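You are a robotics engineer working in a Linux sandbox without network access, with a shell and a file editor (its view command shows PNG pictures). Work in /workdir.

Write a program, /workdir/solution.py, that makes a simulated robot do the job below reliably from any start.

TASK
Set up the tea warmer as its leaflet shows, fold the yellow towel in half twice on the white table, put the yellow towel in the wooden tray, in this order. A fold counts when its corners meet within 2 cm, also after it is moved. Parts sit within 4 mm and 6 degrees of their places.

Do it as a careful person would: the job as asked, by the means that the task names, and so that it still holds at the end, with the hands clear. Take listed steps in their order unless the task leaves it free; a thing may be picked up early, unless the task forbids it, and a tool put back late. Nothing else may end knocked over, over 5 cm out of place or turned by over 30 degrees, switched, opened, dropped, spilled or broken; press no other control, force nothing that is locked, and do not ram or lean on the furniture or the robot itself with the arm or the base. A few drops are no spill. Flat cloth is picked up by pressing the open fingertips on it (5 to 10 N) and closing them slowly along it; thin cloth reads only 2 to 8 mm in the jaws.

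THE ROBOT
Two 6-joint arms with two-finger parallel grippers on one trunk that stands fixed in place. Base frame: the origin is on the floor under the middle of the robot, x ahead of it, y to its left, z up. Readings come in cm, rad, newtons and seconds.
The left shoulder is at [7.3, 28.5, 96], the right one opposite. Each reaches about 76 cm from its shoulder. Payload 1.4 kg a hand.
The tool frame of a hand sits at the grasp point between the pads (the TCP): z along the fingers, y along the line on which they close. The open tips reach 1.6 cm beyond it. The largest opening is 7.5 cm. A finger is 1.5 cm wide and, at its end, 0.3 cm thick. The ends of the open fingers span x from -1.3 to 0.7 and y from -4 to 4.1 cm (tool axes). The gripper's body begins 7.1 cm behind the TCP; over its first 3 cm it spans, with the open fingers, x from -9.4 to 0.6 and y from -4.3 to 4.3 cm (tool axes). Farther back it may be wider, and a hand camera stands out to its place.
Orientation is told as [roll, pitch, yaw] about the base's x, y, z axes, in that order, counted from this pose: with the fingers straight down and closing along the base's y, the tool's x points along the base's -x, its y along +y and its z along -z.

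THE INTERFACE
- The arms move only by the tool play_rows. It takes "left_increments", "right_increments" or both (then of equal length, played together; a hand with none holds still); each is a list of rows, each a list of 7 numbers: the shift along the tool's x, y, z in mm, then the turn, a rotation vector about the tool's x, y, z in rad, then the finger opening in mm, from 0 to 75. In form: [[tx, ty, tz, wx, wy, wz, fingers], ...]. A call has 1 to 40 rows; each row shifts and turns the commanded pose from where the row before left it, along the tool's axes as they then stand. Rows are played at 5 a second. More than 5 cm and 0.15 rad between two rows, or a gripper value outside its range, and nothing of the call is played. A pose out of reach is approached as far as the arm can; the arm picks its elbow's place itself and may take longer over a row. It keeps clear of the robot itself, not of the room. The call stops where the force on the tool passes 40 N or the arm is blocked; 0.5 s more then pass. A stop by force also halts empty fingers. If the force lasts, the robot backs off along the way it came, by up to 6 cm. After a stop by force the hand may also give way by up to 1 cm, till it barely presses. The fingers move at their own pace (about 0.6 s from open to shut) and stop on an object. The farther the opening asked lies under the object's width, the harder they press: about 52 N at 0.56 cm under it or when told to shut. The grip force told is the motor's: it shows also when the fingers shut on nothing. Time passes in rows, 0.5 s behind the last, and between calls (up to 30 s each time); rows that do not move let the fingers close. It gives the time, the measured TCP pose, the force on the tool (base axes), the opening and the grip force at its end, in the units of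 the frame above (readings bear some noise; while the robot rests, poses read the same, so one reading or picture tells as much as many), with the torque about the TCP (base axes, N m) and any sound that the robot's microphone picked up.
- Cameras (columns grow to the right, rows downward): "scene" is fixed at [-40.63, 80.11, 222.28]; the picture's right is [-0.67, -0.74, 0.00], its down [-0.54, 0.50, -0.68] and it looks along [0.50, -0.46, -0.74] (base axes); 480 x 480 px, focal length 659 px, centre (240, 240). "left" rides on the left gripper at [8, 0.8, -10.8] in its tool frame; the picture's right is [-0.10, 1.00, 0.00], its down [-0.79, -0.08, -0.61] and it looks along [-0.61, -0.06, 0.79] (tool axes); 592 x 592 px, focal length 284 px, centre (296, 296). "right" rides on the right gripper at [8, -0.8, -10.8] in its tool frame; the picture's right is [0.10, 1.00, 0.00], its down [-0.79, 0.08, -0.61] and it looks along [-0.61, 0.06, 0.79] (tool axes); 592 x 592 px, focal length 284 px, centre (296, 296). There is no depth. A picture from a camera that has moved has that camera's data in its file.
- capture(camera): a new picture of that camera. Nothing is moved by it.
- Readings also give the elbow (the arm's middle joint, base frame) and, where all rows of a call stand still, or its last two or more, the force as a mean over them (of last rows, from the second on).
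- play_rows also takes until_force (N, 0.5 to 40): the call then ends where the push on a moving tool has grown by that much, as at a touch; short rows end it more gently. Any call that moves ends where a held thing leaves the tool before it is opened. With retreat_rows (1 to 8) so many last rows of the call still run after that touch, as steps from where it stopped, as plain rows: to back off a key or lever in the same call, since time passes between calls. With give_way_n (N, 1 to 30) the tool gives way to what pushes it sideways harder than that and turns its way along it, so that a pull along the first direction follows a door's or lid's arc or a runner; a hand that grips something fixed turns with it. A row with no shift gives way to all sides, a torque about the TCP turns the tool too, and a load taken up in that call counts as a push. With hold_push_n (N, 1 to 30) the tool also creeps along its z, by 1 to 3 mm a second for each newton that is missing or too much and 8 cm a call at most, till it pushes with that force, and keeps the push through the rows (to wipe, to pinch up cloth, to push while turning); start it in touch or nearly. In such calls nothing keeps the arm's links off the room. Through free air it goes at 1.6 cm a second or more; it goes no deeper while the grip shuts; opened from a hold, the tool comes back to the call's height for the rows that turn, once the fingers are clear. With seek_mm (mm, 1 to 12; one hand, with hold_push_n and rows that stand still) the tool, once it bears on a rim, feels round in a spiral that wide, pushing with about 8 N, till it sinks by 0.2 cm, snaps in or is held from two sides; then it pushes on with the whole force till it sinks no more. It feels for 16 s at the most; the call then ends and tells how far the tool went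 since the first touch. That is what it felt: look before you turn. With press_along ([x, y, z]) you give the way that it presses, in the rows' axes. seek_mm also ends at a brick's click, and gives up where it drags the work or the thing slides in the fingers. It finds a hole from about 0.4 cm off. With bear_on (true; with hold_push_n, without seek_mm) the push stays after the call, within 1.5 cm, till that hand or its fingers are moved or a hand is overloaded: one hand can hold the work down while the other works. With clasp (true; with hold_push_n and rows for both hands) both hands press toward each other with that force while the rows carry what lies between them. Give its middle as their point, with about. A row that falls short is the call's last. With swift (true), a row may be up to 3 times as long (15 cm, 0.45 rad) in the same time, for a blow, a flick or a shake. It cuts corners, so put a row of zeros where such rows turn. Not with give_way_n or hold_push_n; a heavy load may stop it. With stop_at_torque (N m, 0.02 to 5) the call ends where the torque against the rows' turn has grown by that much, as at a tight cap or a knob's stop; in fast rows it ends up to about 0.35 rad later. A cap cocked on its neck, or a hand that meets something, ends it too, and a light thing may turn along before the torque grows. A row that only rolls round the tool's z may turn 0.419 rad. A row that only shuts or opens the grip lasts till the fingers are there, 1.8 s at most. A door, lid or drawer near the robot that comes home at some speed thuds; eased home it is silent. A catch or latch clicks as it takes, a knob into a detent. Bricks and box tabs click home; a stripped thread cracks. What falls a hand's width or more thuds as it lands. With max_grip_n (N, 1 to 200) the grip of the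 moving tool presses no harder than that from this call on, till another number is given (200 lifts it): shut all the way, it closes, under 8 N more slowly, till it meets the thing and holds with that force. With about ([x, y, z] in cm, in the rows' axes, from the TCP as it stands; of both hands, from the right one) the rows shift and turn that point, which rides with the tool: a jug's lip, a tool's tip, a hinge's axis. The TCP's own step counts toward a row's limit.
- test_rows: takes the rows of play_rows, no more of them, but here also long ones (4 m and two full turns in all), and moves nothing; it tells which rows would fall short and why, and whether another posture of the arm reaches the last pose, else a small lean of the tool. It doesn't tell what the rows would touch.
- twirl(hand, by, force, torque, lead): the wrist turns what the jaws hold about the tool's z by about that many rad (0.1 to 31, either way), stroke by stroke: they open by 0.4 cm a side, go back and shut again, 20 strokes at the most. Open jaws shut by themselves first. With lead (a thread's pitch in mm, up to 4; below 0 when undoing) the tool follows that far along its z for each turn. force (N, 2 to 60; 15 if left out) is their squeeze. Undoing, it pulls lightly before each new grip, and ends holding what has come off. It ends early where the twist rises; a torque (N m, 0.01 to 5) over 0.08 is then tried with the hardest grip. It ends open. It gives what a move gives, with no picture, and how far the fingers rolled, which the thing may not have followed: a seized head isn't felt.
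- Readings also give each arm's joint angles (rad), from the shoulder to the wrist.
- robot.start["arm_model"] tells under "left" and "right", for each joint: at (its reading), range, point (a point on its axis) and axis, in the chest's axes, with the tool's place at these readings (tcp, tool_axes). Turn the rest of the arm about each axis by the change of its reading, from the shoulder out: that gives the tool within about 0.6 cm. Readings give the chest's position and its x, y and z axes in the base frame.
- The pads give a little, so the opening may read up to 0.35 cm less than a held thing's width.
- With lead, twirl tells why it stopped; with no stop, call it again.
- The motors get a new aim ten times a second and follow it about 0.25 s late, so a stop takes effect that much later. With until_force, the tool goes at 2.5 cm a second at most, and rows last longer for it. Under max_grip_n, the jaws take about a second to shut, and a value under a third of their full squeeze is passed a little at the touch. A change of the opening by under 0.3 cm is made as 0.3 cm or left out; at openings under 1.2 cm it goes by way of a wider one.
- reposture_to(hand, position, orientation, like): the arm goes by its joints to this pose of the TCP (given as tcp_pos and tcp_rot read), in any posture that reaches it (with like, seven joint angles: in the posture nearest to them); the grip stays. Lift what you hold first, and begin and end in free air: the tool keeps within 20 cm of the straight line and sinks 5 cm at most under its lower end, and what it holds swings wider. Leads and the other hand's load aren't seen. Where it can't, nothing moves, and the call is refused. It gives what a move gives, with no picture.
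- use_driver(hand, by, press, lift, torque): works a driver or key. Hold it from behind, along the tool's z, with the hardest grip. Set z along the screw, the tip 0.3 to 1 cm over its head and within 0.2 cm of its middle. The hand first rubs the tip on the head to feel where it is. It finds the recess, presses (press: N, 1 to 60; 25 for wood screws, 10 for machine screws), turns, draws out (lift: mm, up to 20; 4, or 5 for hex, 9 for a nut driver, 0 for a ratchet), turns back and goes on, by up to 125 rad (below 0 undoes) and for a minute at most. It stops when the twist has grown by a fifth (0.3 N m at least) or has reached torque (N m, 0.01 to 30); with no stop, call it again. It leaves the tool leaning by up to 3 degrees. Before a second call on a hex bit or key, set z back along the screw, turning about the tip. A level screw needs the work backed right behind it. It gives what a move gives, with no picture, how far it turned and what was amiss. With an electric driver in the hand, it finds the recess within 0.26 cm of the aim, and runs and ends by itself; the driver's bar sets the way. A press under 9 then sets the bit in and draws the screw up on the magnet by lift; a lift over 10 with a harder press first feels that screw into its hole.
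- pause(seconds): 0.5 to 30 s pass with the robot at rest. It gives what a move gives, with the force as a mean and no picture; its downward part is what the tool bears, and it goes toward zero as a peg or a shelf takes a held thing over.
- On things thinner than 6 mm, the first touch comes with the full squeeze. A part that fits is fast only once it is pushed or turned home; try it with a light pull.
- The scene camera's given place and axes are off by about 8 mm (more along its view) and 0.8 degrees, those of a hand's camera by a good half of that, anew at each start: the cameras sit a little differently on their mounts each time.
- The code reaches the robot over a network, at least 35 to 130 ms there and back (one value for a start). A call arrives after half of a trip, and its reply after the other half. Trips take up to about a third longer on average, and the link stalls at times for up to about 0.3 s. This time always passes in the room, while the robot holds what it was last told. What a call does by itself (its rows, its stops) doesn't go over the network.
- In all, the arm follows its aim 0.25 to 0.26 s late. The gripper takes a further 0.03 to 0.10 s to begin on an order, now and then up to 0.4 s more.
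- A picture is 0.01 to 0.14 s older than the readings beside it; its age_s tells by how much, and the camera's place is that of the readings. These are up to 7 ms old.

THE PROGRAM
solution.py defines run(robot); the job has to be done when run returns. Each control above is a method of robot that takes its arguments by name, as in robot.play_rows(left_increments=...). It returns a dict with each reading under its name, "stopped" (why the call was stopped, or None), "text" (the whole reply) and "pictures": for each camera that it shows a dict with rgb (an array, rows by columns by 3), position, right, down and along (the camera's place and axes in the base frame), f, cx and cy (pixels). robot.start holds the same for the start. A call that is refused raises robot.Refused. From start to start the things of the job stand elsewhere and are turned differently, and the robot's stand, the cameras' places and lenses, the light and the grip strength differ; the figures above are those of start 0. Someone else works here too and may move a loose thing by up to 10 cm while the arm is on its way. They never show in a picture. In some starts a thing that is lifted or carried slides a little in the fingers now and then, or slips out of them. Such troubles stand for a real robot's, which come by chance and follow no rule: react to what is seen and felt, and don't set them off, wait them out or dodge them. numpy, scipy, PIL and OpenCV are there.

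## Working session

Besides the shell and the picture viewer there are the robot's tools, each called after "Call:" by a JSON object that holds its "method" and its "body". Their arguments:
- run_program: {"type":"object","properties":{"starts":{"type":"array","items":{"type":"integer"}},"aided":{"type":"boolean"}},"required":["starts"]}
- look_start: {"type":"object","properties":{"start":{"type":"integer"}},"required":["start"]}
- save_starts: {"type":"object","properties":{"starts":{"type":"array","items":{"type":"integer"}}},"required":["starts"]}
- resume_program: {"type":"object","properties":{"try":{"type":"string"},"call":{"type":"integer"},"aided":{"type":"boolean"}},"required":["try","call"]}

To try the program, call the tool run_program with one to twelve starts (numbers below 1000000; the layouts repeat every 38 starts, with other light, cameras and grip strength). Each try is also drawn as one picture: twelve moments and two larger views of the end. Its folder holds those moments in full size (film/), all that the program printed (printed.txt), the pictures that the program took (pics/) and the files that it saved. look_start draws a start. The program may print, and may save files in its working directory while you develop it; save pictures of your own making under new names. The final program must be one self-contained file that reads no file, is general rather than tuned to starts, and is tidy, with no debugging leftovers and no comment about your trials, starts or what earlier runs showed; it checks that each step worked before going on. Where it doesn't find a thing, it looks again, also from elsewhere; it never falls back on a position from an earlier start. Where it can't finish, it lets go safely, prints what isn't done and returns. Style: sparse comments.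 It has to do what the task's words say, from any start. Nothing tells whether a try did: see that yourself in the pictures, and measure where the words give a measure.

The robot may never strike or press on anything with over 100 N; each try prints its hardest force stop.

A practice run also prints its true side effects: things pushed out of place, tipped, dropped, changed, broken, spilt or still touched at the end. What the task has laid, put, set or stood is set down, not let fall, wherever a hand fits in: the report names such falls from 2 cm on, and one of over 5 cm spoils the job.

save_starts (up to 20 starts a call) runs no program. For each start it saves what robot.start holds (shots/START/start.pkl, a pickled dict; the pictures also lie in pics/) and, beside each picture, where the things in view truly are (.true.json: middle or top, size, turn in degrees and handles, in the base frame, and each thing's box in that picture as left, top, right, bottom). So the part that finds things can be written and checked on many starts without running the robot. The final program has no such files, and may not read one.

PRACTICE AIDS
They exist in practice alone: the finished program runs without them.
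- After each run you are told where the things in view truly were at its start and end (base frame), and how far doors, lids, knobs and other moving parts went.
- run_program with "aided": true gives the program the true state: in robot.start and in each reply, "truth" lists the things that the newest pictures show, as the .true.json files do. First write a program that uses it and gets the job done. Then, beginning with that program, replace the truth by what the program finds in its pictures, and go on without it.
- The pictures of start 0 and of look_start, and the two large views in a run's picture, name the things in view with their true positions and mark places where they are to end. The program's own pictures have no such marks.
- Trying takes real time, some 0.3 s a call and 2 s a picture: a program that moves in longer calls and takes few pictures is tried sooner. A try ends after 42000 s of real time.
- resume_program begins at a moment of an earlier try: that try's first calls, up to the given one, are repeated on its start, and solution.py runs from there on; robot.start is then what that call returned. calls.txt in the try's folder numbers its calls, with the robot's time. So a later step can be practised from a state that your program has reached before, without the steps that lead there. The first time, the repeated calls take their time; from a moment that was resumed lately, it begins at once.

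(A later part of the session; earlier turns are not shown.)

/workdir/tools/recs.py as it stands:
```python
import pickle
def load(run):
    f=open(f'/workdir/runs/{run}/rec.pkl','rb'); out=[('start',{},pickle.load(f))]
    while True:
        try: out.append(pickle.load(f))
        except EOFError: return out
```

```bash
cd /workdir && cat src/f_cloth.py dev/lab.py dev/x13.py dev/rec.py tools/res.sh tools/rb.sh tools/build.sh
```

```text
# ---------------------------------------------------------------- seeing the towel

MAP_ORIGIN, MAP_STEP, MAP_SHAPE = np.array([15.0, -45.0]), 0.15, (440, 720)
BY_OUTLINE = (('cloth', 1.0, 6.0), ('cloth', 0.25, 1.5))
BY_PATTERN = (('yellow', 0.2, 2.0), ('yellow', 0.05, 0.5))


def map_points(cells):
    return MAP_ORIGIN + np.asarray(cells) * MAP_STEP


def turned(points, degrees):
    return points @ turn(UP * np.radians(degrees))[:2, :2].T


def disc(radius):
    size = 2 * int(radius / MAP_STEP) + 1
    return cv2.getStructuringElement(cv2.MORPH_ELLIPSE, (size, size))


def morph(mask, operation, radius):
    return cv2.morphologyEx(mask.astype(np.uint8), operation, disc(radius)) > 0


def largest(mask):
    labels = ndimage.label(mask)[0]
    return mask & (labels == np.argmax(np.bincount(labels.ravel(), mask.ravel())))


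class Plan:
    """A picture laid on a level plane, rows along x and columns along y, with the towel marked."""

    def __init__(self, view, free, z, brink):
        u, depth = view.project(np.insert(map_points(np.moveaxis(np.indices(MAP_SHAPE), 0, -1)), 2, z, axis=-1))
        self.seen = (depth > 1) & lookup(free, u, False)
        self.image = cv2.GaussianBlur(cv2.remap(view.image, (u - 0.5).astype(np.float32), None, cv2.INTER_LINEAR), (0, 0), 0.8)
        r, g, b = cv2.split(self.image)
        level = (r + g + b) / 3
        self.seen &= level > 0.2
        self.seen[:int((brink - MAP_ORIGIN[0]) / MAP_STEP)] = False
        yellow, red = (np.where(self.seen, v / (level + 0.05), 1).astype(np.float32) for v in ((r + g) / 2 - b, r - g))
        yellow, red = (v - cv2.erode(cv2.blur(v, (5, 5)), disc(2.2)) for v in (yellow, red))
        other = morph(self.seen & ((red > 0.55 * yellow + 0.08) | (g - r > 0.12 * level)), cv2.MORPH_OPEN, 0.2)
        yellow *= self.seen & ~morph(other, cv2.MORPH_DILATE, 0.4)
        crossings = morph(yellow > 0.36, cv2.MORPH_OPEN, 0.2)
        near = largest(morph(crossings, cv2.MORPH_DILATE, 2.2))
        stripes = morph(near & (yellow > 0.13), cv2.MORPH_OPEN, 0.2)
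        self.cloth = largest(morph(morph(stripes, cv2.MORPH_CLOSE, 0.3), cv2.MORPH_CLOSE, 2.5))
        self.yellow = yellow

    def at(self, mask, points):
        cells = np.round((points - MAP_ORIGIN) / MAP_STEP).astype(int)
        return mask[tuple(np.moveaxis(np.clip(cells, 0, np.array(MAP_SHAPE) - 1), -1, 0))]

    def edge(self, point, outward, half=2.0, span=7.0):
        """How far outward of the point the cloth ends; None where that is hidden."""
        steps = np.arange(-span, span, 0.1)
        lines = point + np.arange(-half, half + 0.1, 0.25)[:, None, None] * outward[::-1] * [1, -1] + steps[:, None] * outward
        cloth, seen = self.at(self.cloth, lines), self.at(self.seen, lines)
        last = len(steps) - 1 - cloth[:, ::-1].argmax(1)
        ends = [steps[j] for i, j in enumerate(last) if j < len(steps) - 6 and seen[i, max(j - 3, 0):j + 6].all()]
        return np.percentile(ends, 70) + 0.05 if len(ends) > 4 else None

    def box(self):
        """Near left, near right, far right and far left corner of the rectangle round the cloth."""
        box = cv2.boxPoints(cv2.minAreaRect(map_points(np.argwhere(self.cloth)).astype(np.float32)))
        return box[[np.argmax(box @ way) for way in ((-1, 1), (-1, -1), (1, -1), (1, 1))]].astype(float)

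    def corner(self, corners, i, span=4.0):
        """Corner i of a rough outline as the picture shows it; None where it is hidden."""
        point, axes = corners[i], unit(corners[i] - corners[[i - 1, i - 3]])
        for _ in range(2):
            beyond = [self.edge(point - 2.6 * other, outward, 2.0, span) for outward, other in (axes, axes[::-1])]
            if None in beyond:
                return None
            point = point + beyond @ axes
        return point

    def match(self, other, point, patch, guess, angle, stages):
        """Finds a patch round the point in another plan: the point's place there, the turn and the likeness."""
        patch = patch[self.at(self.seen, point + patch)]
        for layer, step, swing in stages:
            pattern, best = self.at(getattr(self, layer), point + patch), 0.0
            shifts = guess + step * np.array(list(product(range(-7, 8), repeat=2)))
            for trial in angle + swing * np.arange(-3, 4):
                points = shifts[:, None] + turned(patch, trial)
                seen = other.at(other.seen, points)
                count = seen.sum(1, keepdims=True)
                a, b = (seen * (v - (seen * v).sum(1, keepdims=True) / (count + 1e-9)) for v in (pattern, other.at(getattr(other, layer), points)))
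                likeness = (a * b).sum(1) / (norm(a, axis=1) * norm(b, axis=1) + 1e-9) * (count[:, 0] > 0.2 * len(patch))
                if likeness.max() > best:
                    guess, angle, best = shifts[likeness.argmax()], trial, likeness.max()
        return guess, angle, best


def grid(xs, ys, step):
    return np.array(list(product(np.arange(*xs, step), np.arange(*ys, step))))
STARTS={0: [20.0, -52.1, 98.9, 27.4, -0.1, 96.8], 1: [30.7, -24.6, 103.2, 27.0, 4.5, 100.8], 2: [22.2, -50.5, 96.8, 26.5, 6.3, 96.8], 3: [29.6, -15.5, 99.3, 30.4, 13.8, 101.1], 4: [34.8, -18.7, 96.8, 30.6, 13.2, 96.8], 5: [21.8, -50.9, 96.7, 27.1, 3.4, 96.8], 6: [32.2, -36.0, 96.8, 27.1, -0.9, 96.8], 7: [20.0, -52.4, 96.8, 27.3, 1.1, 96.8], 8: [31.8, -30.9, 96.8, 26.8, 5.2, 96.8], 9: [31.4, -30.0, 96.8, 27.1, 3.3, 96.8], 10: [18.1, -53.7, 102.2, 27.3, 0.8, 96.9], 11: [24.9, -47.7, 96.7, 31.4, 11.3, 96.8], 12: [32.5, -28.5, 99.1, 27.3, 2.0, 96.9], 13: [24.2, -48.4, 96.7, 30.9, 12.2, 96.8], 14: [18.8, -53.0, 96.8, 27.3, 0.9, 96.8], 15: [23.8, -49.2, 96.6, 31.4, 11.3, 96.8], 16: [18.2, -53.0, 96.8, 27.2, 2.6, 96.8], 17: [31.0, -24.4, 101.9, 27.0, 4.1, 96.8], 18: [18.8, -52.8, 96.7, 27.4, 1.2, 96.8], 19: [31.9, -28.8, 96.8, 27.2, 2.3, 96.8], 20: [31.2, -24.1, 96.8, 26.7, 5.0, 96.7], 21: [31.6, -39.7, 96.8, 26.9, -4.2, 96.8], 22: [33.1, -21.7, 96.8, 26.6, 5.9, 96.8], 23: [17.1, -53.5, 96.8, 27.2, -1.3, 96.9], 24: [33.7, -28.6, 96.8, 26.8, 5.2, 96.9], 25: [32.8, -21.9, 99.7, 26.5, 6.3, 100.6], 26: [18.6, -52.8, 96.8, 27.2, 2.5, 96.9], 27: [24.4, -48.7, 96.7, 31.6, 11.2, 96.8], 28: [30.5, -25.0, 102.6, 26.7, 5.9, 100.8], 29: [32.5, -30.9, 96.8, 27.3, 1.9, 99.1], 30: [30.8, -24.7, 96.8, 27.2, 2.8, 96.8], 31: [31.1, -24.2, 96.8, 32.1, 8.9, 96.8], 32: [34.5, -31.0, 96.8, 27.0, 4.5, 96.8], 33: [23.4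, -49.0, 96.8, 31.9, 9.7, 96.8], 34: [26.0, -46.8, 101.0, 30.6, 13.7, 99.5], 35: [21.2, -51.0, 96.8, 27.2, 1.9, 96.9], 36: [31.9, -23.2, 103.0, 27.0, 4.2, 96.8], 37: [30.3, -25.2, 102.1, 26.6, 6.5, 96.8]}
def which(robot):
    p = np.r_[robot.start['right_tcp_pos'], robot.start['left_tcp_pos']]
    return min(STARTS, key=lambda s: norm(p - STARTS[s]))
def debug_picture(t, arm): t.worker.robot.capture(camera=arm.side)
def debug_plan(t, p):
    im = np.clip(p.image * 200, 0, 255).astype(np.uint8) * p.seen[..., None]
    im[p.cloth & ~morph(p.cloth, cv2.MORPH_ERODE, .15)] = (255, 0, 0)
    cv2.imwrite(f'plan_{t.worker.robot.n:03d}.jpg', im[::-1, ::-1, ::-1])
def truth_of(t):
    r = t.worker.robot; T = r.truth.get('yellow towel', dict(own_corners=np.zeros((4, 3)), top_z=0)); return np.array(T['own_corners']), T
def debug_corners(t, tag):
    C, T = truth_of(t); log('TOWEL', tag, 'mine', t.corners.ravel().round(1), 'true', C.ravel().round(1), 'top', T['top_z'], 'open', T.get('lies_open'))
def result(t, tag):
    C, T = truth_of(t); d = lambda a, b: (C[a] - C[b]).round(1)
    log('RESULT', tag, '#', t.worker.robot.n, '0-3', d(0, 3), '1-2', d(1, 2)[:2], *(('flap', (C[0] + C[3] - C[1] - C[2])[:2].round(1) / 2, 'max', norm(C[:, None] - C, axis=2).max().round(1)) if tag != 'fold1' else ()), 'top', round(T['top_z'] - 74, 1))
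def quick_start(robot):
    """Calibrates the right arm on the loose parts and pretends that the stack stands."""
    w = Worker(robot); w.picture(w.left); w.park(w.left); tea = TeaWarmer(w)
    for x, y, z, yaw, lean in SEARCH_POSES[:3] + [(42, -14, 98, 25, 20), (34, -8, 96, -15, 5)]:
        w.travel(w.right, aim((x, y, z), yaw, lean)); tea.look()
    w.park(w.right); pretend(w); return w
def pretend(w):
    real = w.world.clearance; th = w.things
    def clearance(*a, **k):
        keep = th['teapot'].pose, th['lid'].pose; c = th['warmer'].pose[:3, 3]
        th['teapot'].pose, th['lid'].pose = upright(c + 5.38 * UP, -135), pose(c + 13.6 * UP)
        r = real(*a, **k); th['teapot'].pose, th['lid'].pose = keep; return r
    w.world.clearance = clearance
def debug_hang(t, arms, stopped):
    m = np.mean([tip_of(a) for a in arms], axis=0)
    log('   hang', t.worker.robot.n, (m - [0, 0, 74]).round(1), [a.width for a in arms], stopped or '', (truth_of(t)[0] - on_table(m)).ravel().round(1))
def pack_sheet(s):
    if s is None: return None
    d = dict(s.__dict__); p = d.pop('plan'); d['_plan'] = dict(seen=p.seen, cloth=p.cloth, yellow=np.uint8(np.clip(p.yellow * morph(p.cloth, cv2.MORPH_DILATE, 1) * 40, 0, 255))); return d
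def unkeep(t, w):
    if w.keep: t.brink = w.keep[0]
    if w.keep and len(w.keep) > 1 and w.keep[1]:
        d = dict(w.keep[1]); p = Plan.__new__(Plan); p.__dict__.update(d.pop('_plan')); p.yellow = p.yellow / 40.; t.sheet = Sheet.__new__(Sheet); t.sheet.__dict__.update(d, plan=p)
VAR = {}
def run(robot):
    robot = Rec(robot)
    try:
        if 'STATE' in globals():
            w = load_state(robot, STATE); pretend(w); t = Towel(w); t.corners = w.corners; v = V
            unkeep(t, w)
        else:
            v = VAR.get(which(robot), VAR.get('all', ({}, {}, {}))); w = quick_start(robot); t = Towel(w); t.find(); w.corners = t.corners; save_state(w)
        if any(v): log('RESULT variant', v)
        def keep(name): w.corners = t.corners; w.keep = t.brink, pack_sheet(t.sheet); save_state(w, name)
        if v[0] is not None:
            t.first_fold(**v[0]); debug_picture(t, t.left); result(t, 'fold1'); keep('state1.pkl')
        if v[1] is not None:
            t.second_fold(**v[1]); debug_picture(t, t.left); result(t, 'fold2'); keep('state2.pkl')
        if v[2] is not None:
            t.turn_round(); result(t, 'turned'); keep('state3.pkl'); t.into_tray(**v[2]); w.travel(t.left, w.overview(t.left, np.insert(t.corners, 2, TABLE, axis=1))); t.see(t.left, 1.2); result(t, 'end')
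    except Exception:
        log(traceback.format_exc()); print(traceback.format_exc()[-100:])


# ======== development wrapper ========
import pickle, time, traceback
np.set_printoptions(precision=2, suppress=True, linewidth=220)
_LOG = open('dev.txt', 'w', buffering=1)
def log(*a): print(*a, file=_LOG)
def _strip(r):
    r = dict(r)
    if 'pictures' in r: r['pictures'] = {c: {k: v for k, v in p.items() if k != 'rgb'} for c, p in r['pictures'].items()}
    return r
class Rec:
    def __init__(s, robot):
        s.r = robot; s.start = robot.start; s.Refused = robot.Refused; s.n = 0; s.truth = {}
        s.f = open('rec.pkl', 'wb'); pickle.dump(robot.start, s.f); s.note(robot.start)
    def note(s, r):
        s.seen = [t['name'] for t in r.get('truth') or []]
        for t in r.get('truth') or []: s.truth[t['name']] = t
    def __getattr__(s, name):
        def call(**k):
            t = time.time(); s.n += 1
            r = getattr(s.r, name)(**k); s.note(r)
            pickle.dump((name, k, _strip(r)), s.f); s.f.flush()
            if name == 'play_rows':
                o = {a: b for a, b in k.items() if 'incre' not in a and a != 'press_along'}
                for h in ('left', 'right'):
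                    if h + '_increments' in k:
                        log(f'  #{s.n} t{r["clock"]:.0f} {h[0]} n{len(k[h+"_increments"])}', np.array(r[h + '_tcp_pos']), np.degrees(r[h + '_tcp_rot']).round(0), 'F', r[h + '_force'], 'w', r[h + '_width'], r[h + '_finger_force'], o or '', (r['stopped'] or (r['text'].split('arm can: ')[1] if 'arm can: ' in r['text'] else ''))[:75], r.get('sound') or '', f'{time.time()-t:.1f}s')
            else: log(f'  #{s.n}', name, k, f'{time.time()-t:.1f}s')
            return r
        return call
_NAMES={'green tea warmer':'warmer','tealight':'tealight','cross grate':'grate','green teapot':'teapot','ginger piece':'ginger','steel infuser':'infuser','blooming tea ball':'ball','green teapot lid':'lid'}
def _overlay(view):
    im = view.rgb[:400].copy()
    for th, E in view.edges_before.items():
        if th.pose is None: continue
        T = th.place; u, n, a = image_normals(view, apply(T, E[:, :3]), E[:, 3:6] @ T[:3, :3].T)
        e, b = edge_offsets(view.image, u, n, E[:, 6:], np.full(len(E), 3.)); ok = (b > .04) & (abs(e) < .6 + 1.5 * np.hypot(.35, .025 * norm(a, axis=1)))
        for q, k in zip(u, ok): cv2.circle(im, (int(q[0]), int(q[1])), 1, (0, 0, 255) if k else (255, 0, 0), -1)
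    return im
def debug_look(worker, arm, view):
    log('     met', ' '.join(f'{t.name[:5]}:{m:.2f}/{len(view.edges.get(t, []))}' for t, m in view.met.items()), 'lost' if view.lost else '', [t.name for t in view.lost] or '')
    cv2.imwrite(f'ov_{worker.robot.n:03d}.jpg', _overlay(view)[..., ::-1], [1, 88])
def log_truth(robot, worker):
    T = {_NAMES[n]: t for n, t in robot.truth.items() if n in _NAMES}
    if 'warmer' in T:
        w = np.array(T['warmer']['centre']); out = []
        for n, z in dict(tealight=-1.1, grate=2.3, teapot=7.3, ginger=4.2, infuser=8.9, ball=7.6, lid=13.0).items():
            if n in T:
                d = np.array(T[n]['centre']) - w - [0, 0, z] - (.18 * heading(T[n]['yaw']) if n == 'teapot' else 0)
                if norm(d[:2]) < 5: out.append(f"{n[:5]}:{d[0]:.1f},{d[1]:.1f},{d[2]:.1f}" + (f" y{wrap(T[n]['yaw'] - T['warmer']['yaw'], 90):.0f}" if n in ('grate', 'teapot') else '') + (f" t{T[n]['tilt']}" if T[n]['tilt'] else ''))
        log('TRUTH', ' | '.join(out))
def save_state(worker, name='state.pkl'):
    keys = ('errors', 'mount', 'white', 'opening', 'held')
    pickle.dump(dict(n=worker.robot.n, start={k: v for k, v in worker.robot.start.items() if k != 'pictures'}, cov=worker.world.cov, corners=getattr(worker, 'corners', None), keep=getattr(worker, 'keep', None), arms=[{k: getattr(a, k) for k in keys} for a in worker.arms], things={n: t.pose for n, t in worker.things.items()}), open(name, 'wb'))
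    log('STATE', name, 'call', worker.robot.n)
def load_state(robot, path):
    import base64, zlib; S = pickle.loads(zlib.decompress(base64.b64decode(path))); now = robot.start; robot.start = S['start']
    worker = Worker(robot); worker.world.cov = S['cov']; worker.corners = S.get('corners'); worker.keep = S.get('keep')
    for a, d in zip(worker.arms, S['arms']):
        a.__dict__.update(d)
        if a.side + '_tcp_pos' in now: a.read(now)
    for n, T in S['things'].items(): worker.things[n].pose = T
    robot.start = dict(S['start'], **now); robot.n = S['n']
    return worker
#!/bin/sh
# res.sh [run number] [pattern to drop]
cd /workdir; n=${1:-$(ls runs | tail -1 | cut -c1-3)}
for d in runs/${n}_*; do echo "== $d"; grep -E "^RESULT|Error|Failed|STATE" $d/dev.txt | grep -vE "${2:-located|fed|STATE}" | sed 's/^RESULT //; s/  */ /g; s/\[ /[/g; s/ \]/]/g' | cut -c1-170; done
#!/bin/sh
# rb.sh xN run/state.pkl [lines]
cd /workdir; x=$1; st=$2; shift; shift; tools/build.sh $x "$@"; python tools/emb.py $st >> solution.py
#!/bin/sh
cd /workdir; x=$1; shift; cat src/*.py dev/rec.py dev/lab.py dev/$x.py > solution.py; for l in "$@"; do echo "$l" >> solution.py; done; python -m pyflakes solution.py 2>/dev/null; python -m py_compile solution.py
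```

```bash
cd /workdir && cat src/e_tea.py && wc -l src/*.py && tools/res.sh 082 'fed|STATE|miss|on rim|inside|located|stroked|released|turning|slid|touched|under|taken|turned|tail|start tip|in tip|up tip'
```

```text
# ---------------------------------------------------------------- the tea warmer

# In the leaflet's order: what a part goes on and how high over that; the gripped width, the fingertips' height on the
# part and their distance from its axis; spare opening, grip force and the hand's best lean.
Step = namedtuple('Step', 'base seat width tip back spare force lean')
STEPS = {
    'tealight': Step('warmer', 0.6, 3.8, 0.65, 0.0, 1.4, 14, 15),
    'grate': Step('warmer', 4.2, 4.64, 0.25, 0.0, 1.2, 35, 15),
    'teapot': Step('warmer', 5.38, 1.2, 5.5, 6.1, 2.0, 200, 28),
    'ginger': Step('teapot', 0.5, 2.14, 0.8, 0.0, 1.4, 10, 18),
    'infuser': Step('teapot', 3.0, 6.4, 5.25, 0.0, 1.1, 20, 15),
    'ball': Step('infuser', 0.15, 3.2, 1.05, 0.0, 1.3, 7, 18),
    'lid': Step('infuser', 5.2, 2.24, 2.5, 0.0, 1.6, 25, 15),
}
CONTENTS = ('ginger', 'ball')
SEARCH_POSES = [(36, -36, 99, 0, 15), (28, -42, 97, -10, 5), (30, -22, 96, 15, 8), (44, -46, 96, -20, 25),
                (27, -58, 96, -25, 5), (44, -22, 96, 20, 25), (24, -28, 95, 0, 0), (28, -6, 95, 30, 8),
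                (42, -60, 94, -35, 25), (42, -6, 94, 35, 25)]
FINGERTIP = np.array([0.65, 0.0, 1.57])
FREE_YAWS = np.arange(-90.0, 91, 10)
QUARTERS = np.array([-90.0, 0, 90])


def grip_pose(origin, step, yaw, lean):
    tip = origin + UP * step.tip - heading(yaw) * (step.back + max(0.15, 0.65 * (1 - lean / 35)))
    return aim(tip - aim(0, yaw, lean)[:3, :3] @ FINGERTIP, yaw, lean)


def upright(p, yaw):
    return pose(p, turn(UP * np.radians(yaw)))


class TeaWarmer:
    def __init__(self, worker):
        self.worker, self.world, self.things, self.arm = worker, worker.world, worker.things, worker.right
        self.warmer = self.things['warmer']
        self.loose = [self.things[name] for name in ('teapot', 'warmer', 'grate', 'lid', 'tealight', 'ball', 'infuser', 'ginger')]
        self.placed, self.riders = [], {}

    # -- finding

    def missing(self):
        return [thing for thing in self.loose if thing.pose is None]

    def search(self, view, thing, needed):
        far = 72 if self.warmer.pose is None else min(72, self.warmer.pose[0, 3] + 13)
        found = self.world.find(view, self.arm, thing, (18, -78), (far, 14), TABLE + 0.3 * (thing.name == 'ball'), needed)
        if found and thing is self.warmer:
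            for rider, T in self.riders.items():
                self.world.put(rider, thing.pose @ T, ON_TABLE, self.arm)
            self.riders = {}
        return found

    def look(self, *watched):
        """Takes a picture; loose parts that are no longer where they were are searched for anew."""
        view = self.worker.look(self.arm, *watched)
        for thing in self.loose:
            former = thing.pose
            doubtful = thing in view.lost and thing.holder is None and (thing in watched or view.sizes[thing] > 40)
            if doubtful and thing is self.warmer:
                if any(view.met.get(rider, 0) > 0.65 for rider in self.placed):
                    continue
                base = upright(former[:3, 3], wrap(yaw_of(former) + 45, 90) - 45)
                self.riders = {rider: inv(base) @ rider.pose for rider in self.placed if rider.pose is not None}
                for rider in self.riders:
                    rider.pose = None
            urgent = former is None or thing in (*watched, self.warmer)
            if (doubtful or former is None) and not self.search(view, thing, 0.42 if urgent else 0.7) and not urgent:
                thing.pose = former
            if doubtful:
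                log('   LOST', thing.name, former[:2, 3], None if thing.pose is None else thing.pose[:2, 3])
        ball, dish = self.things['ball'], self.things['dish']
        if ball.pose is not None and ball.holder is None and (dish.pose is None or norm((ball.pose - dish.pose)[:2, 3]) < 2):
            dish.pose = pose(np.r_[ball.pose[:2, 3], TABLE])
        return view

    def survey(self, least=0):
        for count, (x, y, z, yaw, lean) in enumerate(SEARCH_POSES * 2):
            if count >= least and not self.missing():
                return
            self.worker.travel(self.arm, aim((x, y, z - 4 * (count >= len(SEARCH_POSES))), yaw, lean))
            self.look()
        if self.missing():
            raise Failed('cannot find the ' + ', '.join(thing.name for thing in self.missing()))

    def study(self, thing, yaws):
        """Close views that settle how a part is turned."""
        for yaw in yaws:
            self.survey()
            self.worker.travel(self.arm, self.worker.viewpoint(self.arm, thing.pose[:3, 3] + 5 * UP, 22 if thing is self.warmer else 26, yaw))
            view = self.look(thing)
            if thing.pose is not None:
                others = [T for T in self.world.turns(view, self.arm, thing) if abs(wrap(yaw_of(T) - yaw_of(thing.pose), thing.symmetry)) > 3]
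                if others:
                    self.world.best_of(view, self.arm, thing, others, keep=True)
                log('   study', thing.name, round(yaw_of(thing.pose), 1), [round(yaw_of(T), 1) for T in others])

    # -- planning

    def goal(self, thing):
        """The part's seat, as near to the warmer's axis as its play there allows."""
        step = STEPS[thing.name]
        base = self.things[step.base].pose[:3, 3]
        return base + np.clip(self.warmer.pose[:3, 3] - base, -0.1, 0.1) * [1, 1, 0] + UP * step.seat

    def offset(self, thing):
        """From its place: x, y, z, turn and tilt."""
        turned = wrap(yaw_of(thing.place) - yaw_of(self.warmer.pose), 90) if thing.symmetry else 0.0
        return np.r_[thing.place[:3, 3] - self.goal(thing), turned, tilt_of(thing.place)]

    def merits(self, thing, at, yaws, lean, spare, skip):
        """How good each yaw of the hand is for holding the part there; negative where it would touch or not reach."""
        arm, step = self.arm, STEPS[thing.name]
        poses = [grip_pose(at, step, yaw, lean) for yaw in yaws]
        room = np.minimum(arm.room(poses), arm.room([raised(T, 5) for T in poses]) + 0.03)
        clear = np.min([self.world.clearance([raised(T, h) for T in poses], step.width + spare, skip) for h in (0, 2, 4)], axis=0)
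        return (1 + np.minimum(clear, 1.5) + 8 * np.minimum(clear - 0.5, 0) + 4 * np.minimum(room, 0.2) - 20 * (room < 0.03)
                - abs(yaws - arm.bearing(at) / 2) / 150 - abs(lean - step.lean) / 60 + 3 * np.minimum(arm.body_room(poses) - 1, 0))

    def grips(self, thing):
        """Merit, yaw and lean of the ways to pick the part, best first."""
        step, own = STEPS[thing.name], yaw_of(thing.pose)
        yaws = {'grate': wrap(own + 45, 90) + QUARTERS, 'teapot': wrap(np.array([own + 180]))}.get(thing.name, FREE_YAWS)
        leans = range(20, 41, 5) if step.back else range(-10, 46, 5)
        return sorted(((merit, yaw, lean) for lean in leans for yaw, merit in
                       zip(yaws, self.merits(thing, thing.pose[:3, 3], yaws, lean, step.spare, [thing]))), reverse=True)

    def access(self, pot, yaw):
        """The merit of picking the worst placed of the remaining parts once the pot stands on the warmer."""
        actual, pot.pose = pot.pose, upright(self.goal(pot), yaw)
        near = [thing for thing in self.loose if thing not in (pot, self.warmer) and norm((thing.pose - pot.pose)[:2, 3]) < 18]
        merit = min([self.grips(thing)[0][0] for thing in near] + [2.5])
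        pot.pose = actual
        return merit

    def plan(self, thing):
        """Chooses the hand's yaw for picking, its yaw for placing and its lean."""
        step, base_yaw, own_yaw = STEPS[thing.name], yaw_of(self.warmer.pose), yaw_of(thing.pose)
        at = self.goal(thing) + UP * 4 * (thing.name in CONTENTS)
        plans, known, access = [], {}, {}
        for merit, yaw, lean in self.grips(thing)[:50]:
            yaws = wrap(yaw + base_yaw - own_yaw, 90) + QUARTERS if thing.symmetry else FREE_YAWS
            if (lean, round(yaws[0])) not in known:
                known[lean, round(yaws[0])] = self.merits(thing, at, yaws, lean, 0.6, [thing, self.warmer, *self.placed])
            total = np.minimum(merit, known[lean, round(yaws[0])])
            total += (total > 0) * (merit + known[lean, round(yaws[0])] - abs(yaws - yaw) / 300)
            for i in np.flatnonzero(total > 0) if step.back else ():
                if i not in access:
                    access[i] = self.access(thing, yaws[i] + 180)
                total[i] += 3 * max(access[i], 0) + 0.4 * (yaws[i] > 0)
            plans.append((total.max(), yaw, yaws[total.argmax()], lean))
        for merit, yaw, place_yaw, lean in sorted(plans, reverse=True):
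            log('   plan', thing.name, round(merit, 2), np.array([yaw, place_yaw, lean]), access or '')
            if merit > 0 and self.worker.reaches(self.arm, grip_pose(thing.pose[:3, 3], step, yaw, lean)):
                return yaw, place_yaw, lean
        raise Failed('no room to grip the ' + thing.name)

    # -- handling

    def pick(self, thing, yaw, lean):
        """Grips and lifts the part; false if it has moved away or was missed."""
        worker, arm, step = self.worker, self.arm, STEPS[thing.name]
        planned = thing.pose
        arm.opening = min(7.5, step.width + step.spare)

        def target(height):
            turned = wrap(yaw_of(thing.pose) - yaw_of(planned)) if thing.symmetry else 0
            return raised(grip_pose(thing.pose[:3, 3], step, yaw + turned, lean), height)

        worker.travel(arm, arm.within_reach([target(6)])[0])
        for height in (2.5, 0.9, 0.0, None):
            self.look(thing)
            if self.missing() or norm((thing.pose - planned)[:3, 3]) > 1.0 or height is None and arm.pose[2, 3] > target(0.6)[2, 3]:
                worker.lift(arm, 4)
                return False
            if height is not None:
                worker.move(arm, target(height), 1.0)
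            if not height:
                worker.settle(arm, target(0), 0.25)
        log('   at grip', gap(arm.pose, target(0))[:3])
        worker.jaws(arm, 0, 0, 0, max_grip_n=step.force)
        log('   gripped', arm.width)
        if abs(arm.width - step.width + 0.1) > 0.45:
            worker.jaws(arm, min(7.5, step.width + step.spare))
            worker.lift(arm, 4)
            return False
        arm.held, arm.thing = arm.width, thing
        self.world.hold(thing, arm)
        thing.pose = shifted(thing.pose, [0, -apply(thing.pose, (step.back, 0, step.tip))[1], 0])
        self.look(thing)
        arm.load, arm.load_at = 0.35 * (thing.name == 'teapot'), apply(thing.pose, 4 * UP)
        up = arm.within_reach([raised(arm.pose, 2.0)])[0]
        for _ in range(3 if arm.load else 1):
            worker.move(arm, up, 0.6)
        return True

    def hand_for(self, thing, yaw, height):
        """The tool pose that holds the part level, that high over its place."""
        place, tool = thing.place, self.arm.pose
        level = turn(np.cross(place[:3, 2], UP)) if thing.name not in CONTENTS else np.eye(3)
        swing = yaw - hand_yaw(tool)
        if thing.symmetry:
            swing += wrap(yaw_of(self.warmer.pose) - yaw_of(place) - swing, 90)
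        R = turn(UP * np.radians(swing)) @ level @ tool[:3, :3]
        return pose(self.goal(thing) + UP * height - R @ thing.pose[:3, 3], R)

    def watch(self, thing):
        """Looks at the held part and at what it goes on."""
        self.look(thing, self.things[STEPS[thing.name].base])
        if self.warmer.pose is None:
            raise Moved
        return self.offset(thing)

    def align(self, thing, yaw, height):
        self.worker.move(self.arm, self.hand_for(thing, yaw, height + 0.7), 1.0)
        for _ in range(5):
            offset = self.watch(thing)
            log('   hover', offset)
            fine = 0.25 if thing.name in CONTENTS else 0.1
            if norm(offset[:2]) < fine and abs(offset[3]) < 0.8 and offset[2] < height + 0.25:
                return
            self.worker.settle(self.arm, self.hand_for(thing, yaw, height), 0.8 * fine, 0.25, 3)

    def put_down(self, thing, yaw):
        worker, arm, step = self.worker, self.arm, STEPS[thing.name]
        entry = max(0.0, self.things[step.base].height - step.seat)
        opening = min(7.5, step.width + 0.6)
        self.look(thing)
        self.survey()
        worker.travel(arm, arm.within_reach([self.hand_for(thing, yaw, entry + 2)])[0])
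        self.watch(thing)
        for _ in range(4):
            hover = 0.8 if thing.name == 'tealight' else entry + 0.4
            self.align(thing, yaw, hover)
            heights = np.arange(0, 7, 0.1)
            seated = self.hand_for(thing, yaw, 0)
            room = self.world.clearance([raised(seated, h) for h in heights], opening, [thing], fingers=FINGER[::3])
            drop = max(heights[room < (0.25 if thing.name in CONTENTS else 0.08)] + 0.1, default=0.0)
            for height in np.linspace(drop or -0.1, hover, int((hover - drop) / 2) + 2)[-2::-1]:
                stopped = worker.move(arm, self.hand_for(thing, yaw, height), 0.3, until_force=7)
                if stopped:
                    break
            offset = self.watch(thing)
            if (drop + 0.4 if drop else 0.2) < offset[2] < drop + 1.0:
                worker.move(arm, self.hand_for(thing, yaw, drop + 0.15 if drop else -0.15), 0.2, until_force=7)
                offset = self.watch(thing)
            log('   down', offset, 'drop', drop, stopped)
            if offset[2] < drop + (0.6 if drop else 0.22) and (drop or norm(offset[:2]) < 0.22):
                break
        rest = upright(np.r_[thing.place[:2, 3], self.goal(thing)[2]], yaw_of(thing.place))
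        worker.jaws(arm, opening, opening)
        arm.load = 0.0
        self.world.put(thing, rest, (0.2, 0.2, 0.2, 0.03, 0.03, 0.02), arm)
        if thing.name in CONTENTS:
            worker.jaws(arm, opening, 1.5)
            thing.pose = None
        self.loose.remove(thing)
        self.placed.append(thing)
        worker.lift(arm, max(entry - drop, 0) + 4, 1.0)

    def deliver(self, thing, yaw):
        for _ in range(3):
            try:
                return self.put_down(thing, yaw)
            except Moved:
                log('! warmer moved')
        raise Failed('cannot keep track of the warmer')

    def sits(self, thing):
        for yaw in (None, 0, -30):
            if yaw is not None:
                self.survey()
                self.worker.travel(self.arm, self.worker.viewpoint(self.arm, thing.pose[:3, 3] + UP * thing.height, 18, yaw))
            if self.look(thing).met.get(thing, 0) > 0.55 and not self.missing():
                offset = self.offset(thing)
                log('   PLACED', thing.name, offset)
                across = 0.28 if thing.name == 'teapot' else 0.5  # the other parts are centred by their seats
                return norm(offset[:2]) < across and abs(offset[2]) < 0.35 and abs(offset[3]) < 4 and offset[4] < 4.5
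            log('! unseen', thing.name)
        thing.pose = None
        return False

    def place(self, thing):
        for _ in range(6):
            self.survey()
            if thing.name == 'teapot':
                self.study(thing, (0,))
                self.survey()
            yaw, place_yaw, lean = self.plan(thing)
            try:
                if not self.pick(thing, yaw, lean):
                    continue
                self.deliver(thing, place_yaw)
            except Slipped:
                log('   SLIPPED', thing.name)
                self.arm.held, self.arm.thing, self.arm.load, thing.pose, thing.holder = None, None, 0.0, None, None
                self.worker.lift(self.arm, 6)
                continue
            if thing.name in CONTENTS:
                if self.sits(self.things[STEPS[thing.name].base]):
                    return
                raise Failed('the %s has shifted' % STEPS[thing.name].base)
            if self.sits(thing):
                return
            log('! not seated', thing.name)
            self.placed.remove(thing)
            self.loose.append(thing)
        raise Failed('the %s is not in its place' % thing.name)

    def set_up(self):
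        self.survey(3)
        self.study(self.warmer, (-30, 30))
        for name in STEPS:
            log('== step', name)
            self.place(self.things[name])
            log_truth(self.worker.robot, self.worker)
  231 src/a_core.py
  180 src/b_shapes.py
  421 src/c_vision.py
  142 src/d_motion.py
  318 src/e_tea.py
   99 src/f_cloth.py
  511 src/g_towel.py
 1902 total
== runs/082_start15
held [0.19, 0.2]
fold1 # 86 0-3 [-0.3 0.7 -1.7] 1-2 [0. 0.4] top 3.7
jut 90 [1.8 1.85 1.95 2.15 2.15] true [6.51 6.81] [1.5 0.82] [1.9 3.6] cam 11.7 10.1
 99 shut tip [-0.99 4.37] c0 [0.2 4.7] c3 [-0.5 4.7] 0.19 38.3
far corner 15 [0.32 -0.91] [-0.38 0.39]
overhang 3.3 3.22 [1.75 0.1] -5 0.76 back 7.0
landed [-0.1 -0.2 1.6] [5.9 -3.1 6.7 -3.4 6.7 -3.8 6.2 -2.9]
fold2 # 117 0-3 [-0.3 -0.2 0.5] 1-2 [0. 0.4] flap [-0.65 0.6] max 1.3 top 2.8
end # 160 0-3 [0.1 -1.2 0.3] 1-2 [0.6 -0.2] flap [0.55 1.] max 1.8 top 3.6
== runs/082_start16
held [0.23, 0.18]
fold1 # 82 0-3 [2.8 -0.7 -0.1] 1-2 [-0.2 -1.] top 4.0
jut 86 [1.85 2.05 2.25 2.4 2.52] true [8.89 6.09] [1.57 2.28] [1.7 1.8] cam 13.4 10.1
drawn 0.4 [0.22 -0.62 -0.03]
jut 99 [1.65 1.8 1.9 1.95 2.] true [8.49 5.69] [1.49 2.04] [2.7 3.] cam 13.7 10.6
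 108 shut tip [-0.97 3.99] c0 [-0.8 4.4] c3 [-1. 5.3] 0.0 23.9
far corner 15 [-0.31 -1.09] [-0.48 -0.01]
overhang 3.3 2.53 [-0.75 0.9] 4 0.65 back 7.5
landed [0.1 0. 1.5] [5.7 29.9 6.8 -3.1 7. -2.1 2.7 29.7]
fold2 # 126 0-3 [3. 0.2 -0.9] 1-2 [-0.2 -1.] flap [-2.7 32.4] max 33.5 top 5.3
end # 192 0-3 [4.2 -9.3 -2.9] 1-2 [1. -1.] flap [10. -12.15] max 21.5 top 5.0
== runs/082_start21
held [0.22, 0.18]
fold1 # 83 0-3 [-0.3 0.7 -2.] 1-2 [0. 0.6] top 6.4
jut 87 [1.6 1.6 1.7 2.15 2.88] true [-27.68 -25.58] [-12.57 -8.37] [0.1 0.1] cam 13.8 9.6
 99 shut tip [-1.08 2.09] c0 [-12.6 0.1] c3 [-8.4 0.1] 0.0 20.8
far corner 15 [-7.19 -8.49] False
overhang 3.3 4.14 [-0.55 -0.45] 2 0.24 back 7.3
landed [0. -0.1 1.5] [-4.5 17.8 10.4 2.7 10.5 2.1 -2.4 22.]
fold2 # 117 0-3 [-2.1 -4.2 0.] 1-2 [-0.1 0.6] flap [-13.9 17.5] max 23.7 top 3.1
 raise Failed('cannot get a hold on the folded towel')
<run_path>.Failed: cannot get a hold on the folded towel
== runs/082_start34
held [0.2, 0.2]
fold1 # 88 0-3 [0. 1.4 -2.3] 1-2 [-0.6 0.5] top 4.0
jut 92 [2.25 2.25 2.3 2.35 2.4] true [6.73 6.73] [1.69 0.29] [1.7 4.] cam 13.4 10.3
drawn 0.45 [0.11 -0.67 -0.02]
jut 101 [2.05 2.15 2.2 2.3 2.35] true [6.73 6.73] [1.77 0.37] [1.7 3.9] cam 13.0 10.2
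drawn 0.35 [0.16 -0.61 0.03]
jut 111 [1.95 2.05 2.1 2.2 2.3] true [6.53 6.63] [1.74 0.44] [1.7 3.7] cam 13.0 10.2
drawn 0.25 [0.13 -0.47 0.01]
jut 120 [1.85 1.9 1.95 2. 2.05] true [6.53 6.63] [1.8 0.2] [2.2 3.7] cam 13.1 10.1
 130 shut tip [-0.96 4.56] c0 [-0.8 4.7] c3 [-1.5 3.8] 0.0 43.7
far corner 15 [-0.31 -0.7] [-0.41 0.4]
overhang 3.3 3.07 [-0.3 0.4] 2 0.59 back 7.3
landed [0.1 0. 1.6] [5.9 29.6 6.2 -3. 6.7 -3.6 6. 28.9]
fold2 # 148 0-3 [-0.1 0.7 0.9] 1-2 [-0.5 0.6] flap [-0.5 32.55] max 33.5 top 4.7
end # 203 0-3 [1.2 -0.4 0.7] 1-2 [0.3 -0.1] flap [19.45 -0.25] max 20.3 top 4.4
```

```bash
cd /workdir && ls runs/082_start21 runs/082_start21/film | head -60; grep -nE "#(7[0-9]|8[0-6]) |hang|travel" runs/082_start21/dev.txt | tail -32 | cut -c1-220
```

```text
runs/082_start21:
calls.txt
dev.txt
film
film.png
ov_004.jpg
ov_006.jpg
ov_008.jpg
ov_010.jpg
ov_012.jpg
ov_015.jpg
ov_017.jpg
ov_019.jpg
ov_021.jpg
ov_023.jpg
ov_025.jpg
ov_027.jpg
ov_036.jpg
ov_038.jpg
ov_050.jpg
ov_085.jpg
ov_087.jpg
ov_102.jpg
ov_105.jpg
ov_119.jpg
ov_130.jpg
ov_139.jpg
ov_142.jpg
ov_156.jpg
ov_158.jpg
ov_160.jpg
ov_162.jpg
ov_177.jpg
ov_179.jpg
ov_181.jpg
ov_183.jpg
ov_198.jpg
ov_200.jpg
ov_202.jpg
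pics
plan_019.jpg
plan_021.jpg
plan_023.jpg
plan_025.jpg
plan_027.jpg
plan_036.jpg
plan_038.jpg
plan_040.jpg
plan_046.jpg
plan_048.jpg
plan_050.jpg
plan_052.jpg
plan_056.jpg
plan_058.jpg
plan_060.jpg
plan_061.jpg
plan_085.jpg
plan_087.jpg
plan_102.jpg
plan_105.jpg
190:   travel left [51.75 19.54 80.57] 0 height 90.7 miss [-0.04 -0.   -0.01]
212:   hang 101 [41.  -1.1  7.9] [0.0]  [-17.    1.4   0.1  -2.1 -13.7   0.1  -2.  -14.3   0.2 -14.9   5.6   0.1]
218:   hang 104 [ 29.8 -16.    2.6] [0.0]  [-5.8 16.3  0.1  9.1  1.2  0.1  9.2  0.6  0.2 -3.7 20.5  0.1]
222:RESULT overhang 3.3 4.14 [-0.55 -0.45] 2 0.24 back 7.3
225:   hang 107 [ 28.6 -17.3   2.3] [0.0]  [-4.6 17.6  0.1 10.3  2.5  0.1 10.4  1.9  0.2 -2.5 21.8  0.1]
228:   hang 109 [ 28.5 -17.5   1.5] [0.0]  [-4.5 17.8  0.1 10.4  2.7  0.1 10.5  2.1  0.2 -2.4 22.   0.1]
232:   hang 112 [ 25.2 -21.8   5.8] [3.0]  [-1.2 22.1  0.1 13.7  7.   0.1 13.8  6.4  0.2  0.9 26.3  0.1]
237:   hang 114 [ 29.3 -23.9   6.1] [0.0]  [-5.3 24.2  0.1  9.6  9.1  0.1  9.7  8.5  0.2 -3.2 28.4  0.1]
241:   hang 116 [ 19.  -16.2   6.1] [0.0]  [ 5.  16.5  0.1 19.9  1.4  0.1 20.   0.8  0.2  7.1 20.7  0.1]
246:   travel left [26.7  -8.68 86.9 ] -30 height 86.9 miss [ 0.31  0.16 -0.34]
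252:   travel left [27. 40. 99.] 0 height 99.0 miss [-0.    0.09  0.01]
254:   travel right [29.72 -4.48 80.37] 77 height 99.1 miss [-0.02  0.07  0.  ]
264:   travel right [33.97 -5.63 95.25] 45 height 95.3 miss [-0.09  0.13 -0.04]
270:   travel right [31.74 -3.98 80.37] 74 height 95.5 miss [-0.02 -0.1  -0.43]
279:   travel right [33.97 -5.63 95.25] 45 height 95.3 miss [-0.12  0.21 -0.11]
285:   travel right [ 27. -40.  99.] 0 height 99.0 miss [-0.02 -0.11  0.25]
289:   travel left [31.62 -2.36 84.96] -75 height 99.0 miss [-0.28  0.03 -0.34]
293:   travel left [31.19  4.55 81.55] 10 height 85.3 miss [ 0.12 -0.05 -0.35]
310:   travel left [21.38 -4.99 97.2 ] 0 height 97.2 miss [ 0.16 -0.13 -0.05]
314:   travel left [31.72 -1.21 86.9 ] -60 height 97.6 miss [-0.1   0.08 -0.22]
318:   travel left [26.76 -6.38 98.79] 15 height 98.8 miss [0.03 0.05 0.05]
323:   travel left [32.72 -1.68 84.96] -75 height 99.0 miss [-0.16  0.12 -0.24]
327:   travel left [32.49  5.37 81.55] 7 height 85.2 miss [ 0.29 -0.16  0.31]
345:   travel left [26.43 -4.53 98.79] 0 height 98.8 miss [ 0.13 -0.2  -0.1 ]
349:   travel left [26.5  -4.18 98.79] 0 height 99.1 miss [ 0.11  0.1  -0.02]
353:   travel left [26.77 -5.96 98.79] 15 height 98.8 miss [-0.13 -0.04  0.  ]
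358:   travel left [32.91 -1.2  84.96] -75 height 98.9 miss [ 0.05  0.22 -0.33]
362:   travel left [32.82  5.63 81.55] 5 height 85.3 miss [ 0.01 -0.29  0.42]
380:   travel left [26.47 -4.14 98.79] 0 height 98.8 miss [-0.04  0.04 -0.19]
384:   travel left [26.62 -3.85 98.79] 0 height 99.2 miss [0.1  0.1  0.17]
388:   travel left [26.9  -5.65 98.79] 15 height 98.8 miss [-0.12 -0.04 -0.19]
394:    t.turn_round(); result(t, 'turned'); keep('state3.pkl'); t.into_tray(**v[2]); w.travel(t.left, w.overview(t.left, np.insert(t.corners, 2, TABLE, axis=1))); t.see(t.left, 1.2); result(t, 'end')
```

```bash
cd /workdir && sed -n 150,190p runs/082_start21/dev.txt | cut -c1-200; ls runs/082_start21/pics | tr '\n' ' ' | cut -c1-1500; cat tools/pm.py
```

```text
  #65 t111 l n1 [35.49  7.27 75.9 ] [  1.  -3. -99.] F [0.2, -0.5, -1.3] w 2.41 0.1    2.5s
  #66 t112 l n1 [35.42  7.27 76.25] [   0.   -3. -100.] F [-1.1, 0.8, 0.5] w 2.41 0.2    2.7s
  #67 t112 l n1 [35.41  7.38 76.48] [  0.  -2. -99.] F [0.4, -0.8, 0.4] w 2.41 0.1    2.5s
  #68 t116 l n10 [35.41  7.2  76.74] [  0.  -3. -99.] F [0.2, -0.4, -0.3] w 0.22 54.0 {'max_grip_n': 200}   11.6s
  #68 t116 r n10 [ 36.74 -23.01  76.65] [ 5.  3. 83.] F [-0.8, 0.4, 0.4] w 0.18 53.5 {'max_grip_n': 200}   11.6s
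RESULT held [0.22, 0.18]
  #69 t119 l n12 [35.44  7.53 94.77] [  0.  -3. -99.] F [-1.1, 1.3, -1.4] w 0.22 54.1    11.1s
  #69 t119 r n12 [ 36.58 -23.11  94.48] [ 6.  4. 83.] F [-1.4, -0.5, -1.7] w 0.18 53.8    11.1s
  #70 capture {'camera': 'left'} 0.9s
  #71 capture {'camera': 'right'} 1.0s
   hang 71 [36.1 -7.  19. ] [0.22, 0.18]  [ -0.4  18.5   5.4  -1.3 -17.7   4.9   0.4 -18.3   5.1   0.2  17.7   5.5]
  #72 t121 l n7 [46.37 12.31 96.09] [   2.   -3. -100.] F [-4.2, 0.6, -2.1] w 0.22 53.7    7.3s
  #72 t121 r n7 [ 46.83 -18.95  95.43] [-3. -1. 81.] F [2.9, 1.7, 1.3] w 0.18 53.5    7.3s
  #73 capture {'camera': 'left'} 0.9s
  #74 capture {'camera': 'right'} 0.9s
   hang 74 [46.8 -2.6 20.2] [0.22, 0.18]  [ -0.2  18.7   6.8   0.  -17.5   5.9   0.5 -18.1   6.2   0.4  17.9   6.9]
  #75 t128 l n32 [26.34 11.96 79.75] [ 33.   2. -99.] F [0.1, -1.4, 0.6] w 0.22 54.4    27.3s
  #75 t128 r n32 [ 28.86 -19.06  76.5 ] [-32.  -0.  83.] F [0.6, 0.4, 1.1] w 0.18 53.9    27.3s
  #76 capture {'camera': 'left'} 0.9s
  #77 capture {'camera': 'right'} 0.9s
   hang 77 [28.4 -2.3  3.4] [0.22, 0.18]  [ 10.4  16.9   0.8  11.1 -17.    0.1  11.  -17.5   0.2  10.7  16.9   3.1]
  #78 t130 l n4 [26.34 12.17 79.71] [ 33.   3. -99.] F [0.0, 0.6, 0.6] w 2.0 0.1 {'max_grip_n': 200}   4.6s
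  #78 t130 r n4 [ 28.66 -19.33  76.35] [-31.   0.  83.] F [0.6, 0.3, 0.2] w 2.0 0.0 {'max_grip_n': 200}   4.6s
  #79 t132 l n8 [25.54 12.62 80.17] [  30.    3. -100.] F [0.2, -0.2, -1.2] w 2.0 0.1  row 3 (row 3: the arm would meet the robot's body; short by 0.4 cm and 0.0   3.8s
  #79 t132 r n8 [ 27.79 -19.64  77.12] [-32.   1.  83.] F [1.4, 0.7, -1.2] w 2.0 0.2  row 3 (row 3: the arm would meet the robot's body; short by 0.4 cm and 0.0   3.8s
  #80 capture {'camera': 'left'} 0.8s
  #81 capture {'camera': 'right'} 0.7s
   hang 81 [27.4 -2.2  3.9] [2.0, 2.0] short [ 11.1  17.2   1.7  12.1 -17.2   0.1  12.  -17.8   0.2  11.4  16.5   3.7]
  #82 t137 r n22 [ 26.33 -38.61  98.69] [ 1. -4.  1.] F [0.2, 1.4, -0.8] w 2.0 0.0    13.3s
   travel right [ 27. -40.  99.] 0 height 99.0 miss [ 0.34 -0.05 -0.05]
  #83 capture {'camera': 'left'} 1.0s
RESULT fold1 # 83 0-3 [-0.3  0.7 -2. ] 1-2 [0.  0.6] top 6.4
STATE state1.pkl call 83
  #84 t142 l n24 [27.27 -3.45 90.96] [ -4. -10.   1.] F [-0.1, 1.4, -0.1] w 0.18 53.8    18.9s
   travel left [27.85 -2.48 90.32] 0 height 90.3 miss [ 0.08 -0.04 -0.22]
  #85 capture {'camera': 'left'} 0.8s
     met warme:0.98/128 tray:1.00/118  
TOWEL rough mine [ 35.6   9.3  16.5 -10.7  30.1 -23.7  49.2  -3.7] true [ 24.6  -2.7  76.7  38.9 -14.8  74.1  39.  -15.4  74.2  27.3  -0.4  76.1] top 90.9 open 0.28
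   strip [ 35.8  13.2  16.5 -12.4  31.8 -23.9  59.7  13.3] [ 24.6  -2.7  38.9 -14.8  39.  -15.4  27.3  -0.4]
  #86 t148 l n20 [51.88 20.18 81.28] [-59. -14.  17.] F [-0.9, -0.4, 0.6] w 3.59 0.1    6.5s
   travel left [51.75 19.54 80.57] 0 height 90.7 miss [-0.04 -0.   -0.01]
000_left.json 000_left.png 000_right.json 000_right.png 000_scene.json 000_scene.png 001_left.json 001_left.png 005_right.json 005_right.png 008_right.json 008_right.png 011_right.json 011_right.png 013_right.json 013_right.png 016_right.json 016_right.png 020_left.json 020_left.png 022_left.json 022_left.png 025_left.json 025_left.png 027_left.json 027_left.png 030_left.json 030_left.png 032_left.json 032_left.png 035_left.json 035_left.png 043_left.json 043_left.png 046_left.json 046_left.png 049_left.json 049_left.png 051_left.json 051_left.png 058_left.json 058_left.png 061_left.json 061_left.png 064_right.json 064_right.png 066_right.json 066_right.png 071_right.json 071_right.png 073_right.json 073_right.png 075_left.json 075_left.png 076_right.json 076_right.png 087_left.json 087_left.png 088_right.json 088_right.png 090_left.json 090_left.png 091_right.json 091_right.png 094_left.json 094_left.png 095_right.json 095_right.png 098_left.json 098_left.png 099_right.json 099_right.png 102_left.json 102_left.png 104_left.json 104_left.png 107_left.json 107_left.png 113_left.json 113_left.png 115_left.json 115_left.png 118_left.json 118_left.png 120_left.json 120_left.png 123_left.json 123_left.png 124_left.json 124_left.png 126_left.json 126_left.png 127_left.json 127_left.png 129_left.json 129_left.png 132_left.json 132_left.png 135_left.json 135_left.png 138_left.json 138_left.png 140_left.json 140_left.png 141_left.json 141_left.png 144_left.json 144_left.png 153_right.
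"""pm.py cols w crop(x0,y0,x1,y1|full) run:call,call ... -> view/m.png (pictures by call number)"""
import sys,glob,cv2,numpy as np,pickle
sys.path.insert(0,'/workdir/tools')
from recs import load
cols,w=int(sys.argv[1]),int(sys.argv[2]); crop=None if sys.argv[3]=='full' else list(map(int,sys.argv[3].split(',')))
ims=[]; cv2.imwrite('/workdir/view/m.png',np.zeros((8,8,3),np.uint8))
for a in sys.argv[4:]:
    run,sel=a.split(':'); run=glob.glob(f'/workdir/runs/{run}*')[0] if '_' not in run else '/workdir/runs/'+run
    L=[l.split() for l in open(run+'/dev.txt') if l.startswith('  #') and ' capture ' in l]
    files=sorted(glob.glob(run+'/pics/*.png'))[-len(L):]; by={int(l[0][1:]):f for l,f in zip(L,files)}; ks=sorted(by)
    for s in sel.split(','):
        if s[0]=='p': fs=[(s,glob.glob(f'{run}/plan_{int(s[1:]):03d}.jpg')[0])]
        elif '-' in s[1:]: lo,hi=s.rstrip('lrs').split('-'); fs=[(k,by[k]) for k in ks if int(lo)<=k<=int(hi) and (s[-1].isdigit() or by[k].split('_')[-1][0]==s[-1])]
        else: k=ks[int(s)] if s[0]=='-' else min(ks,key=lambda k:abs(k-int(s)+.1)); fs=[(k,by[k])]
        for k,f in fs:
            im=cv2.imread(f); h=w if not crop else w*(crop[3]-crop[1])//(crop[2]-crop[0])
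            if crop and s[0]!='p' and 'scene' not in f: im=im[crop[1]:crop[3],crop[0]:crop[2]]
            if 'scene' in f: im=im[100:480,0:380]
            sc=min(w/im.shape[1],h/im.shape[0]); im=cv2.resize(im,None,fx=sc,fy=sc,interpolation=cv2.INTER_AREA if sc<1 else cv2.INTER_CUBIC)
            o=np.zeros((h,w,3),np.uint8); o[:im.shape[0],:im.shape[1]]=im[:h,:w]
            cv2.putText(o,f'{run.split("/")[-1].replace("_start","/")} #{k}{f.split("_")[-1][0] if s[0]!="p" else ""}',(3,13),0,.45,(0,0,255),1,16); ims.append(o)
ims+=[ims[0]*0]*(-len(ims)%cols)
cv2.imwrite('/workdir/view/m.png',np.vstack([np.hstack(ims[i:i+cols]) for i in range(0,len(ims),cols)]))
```

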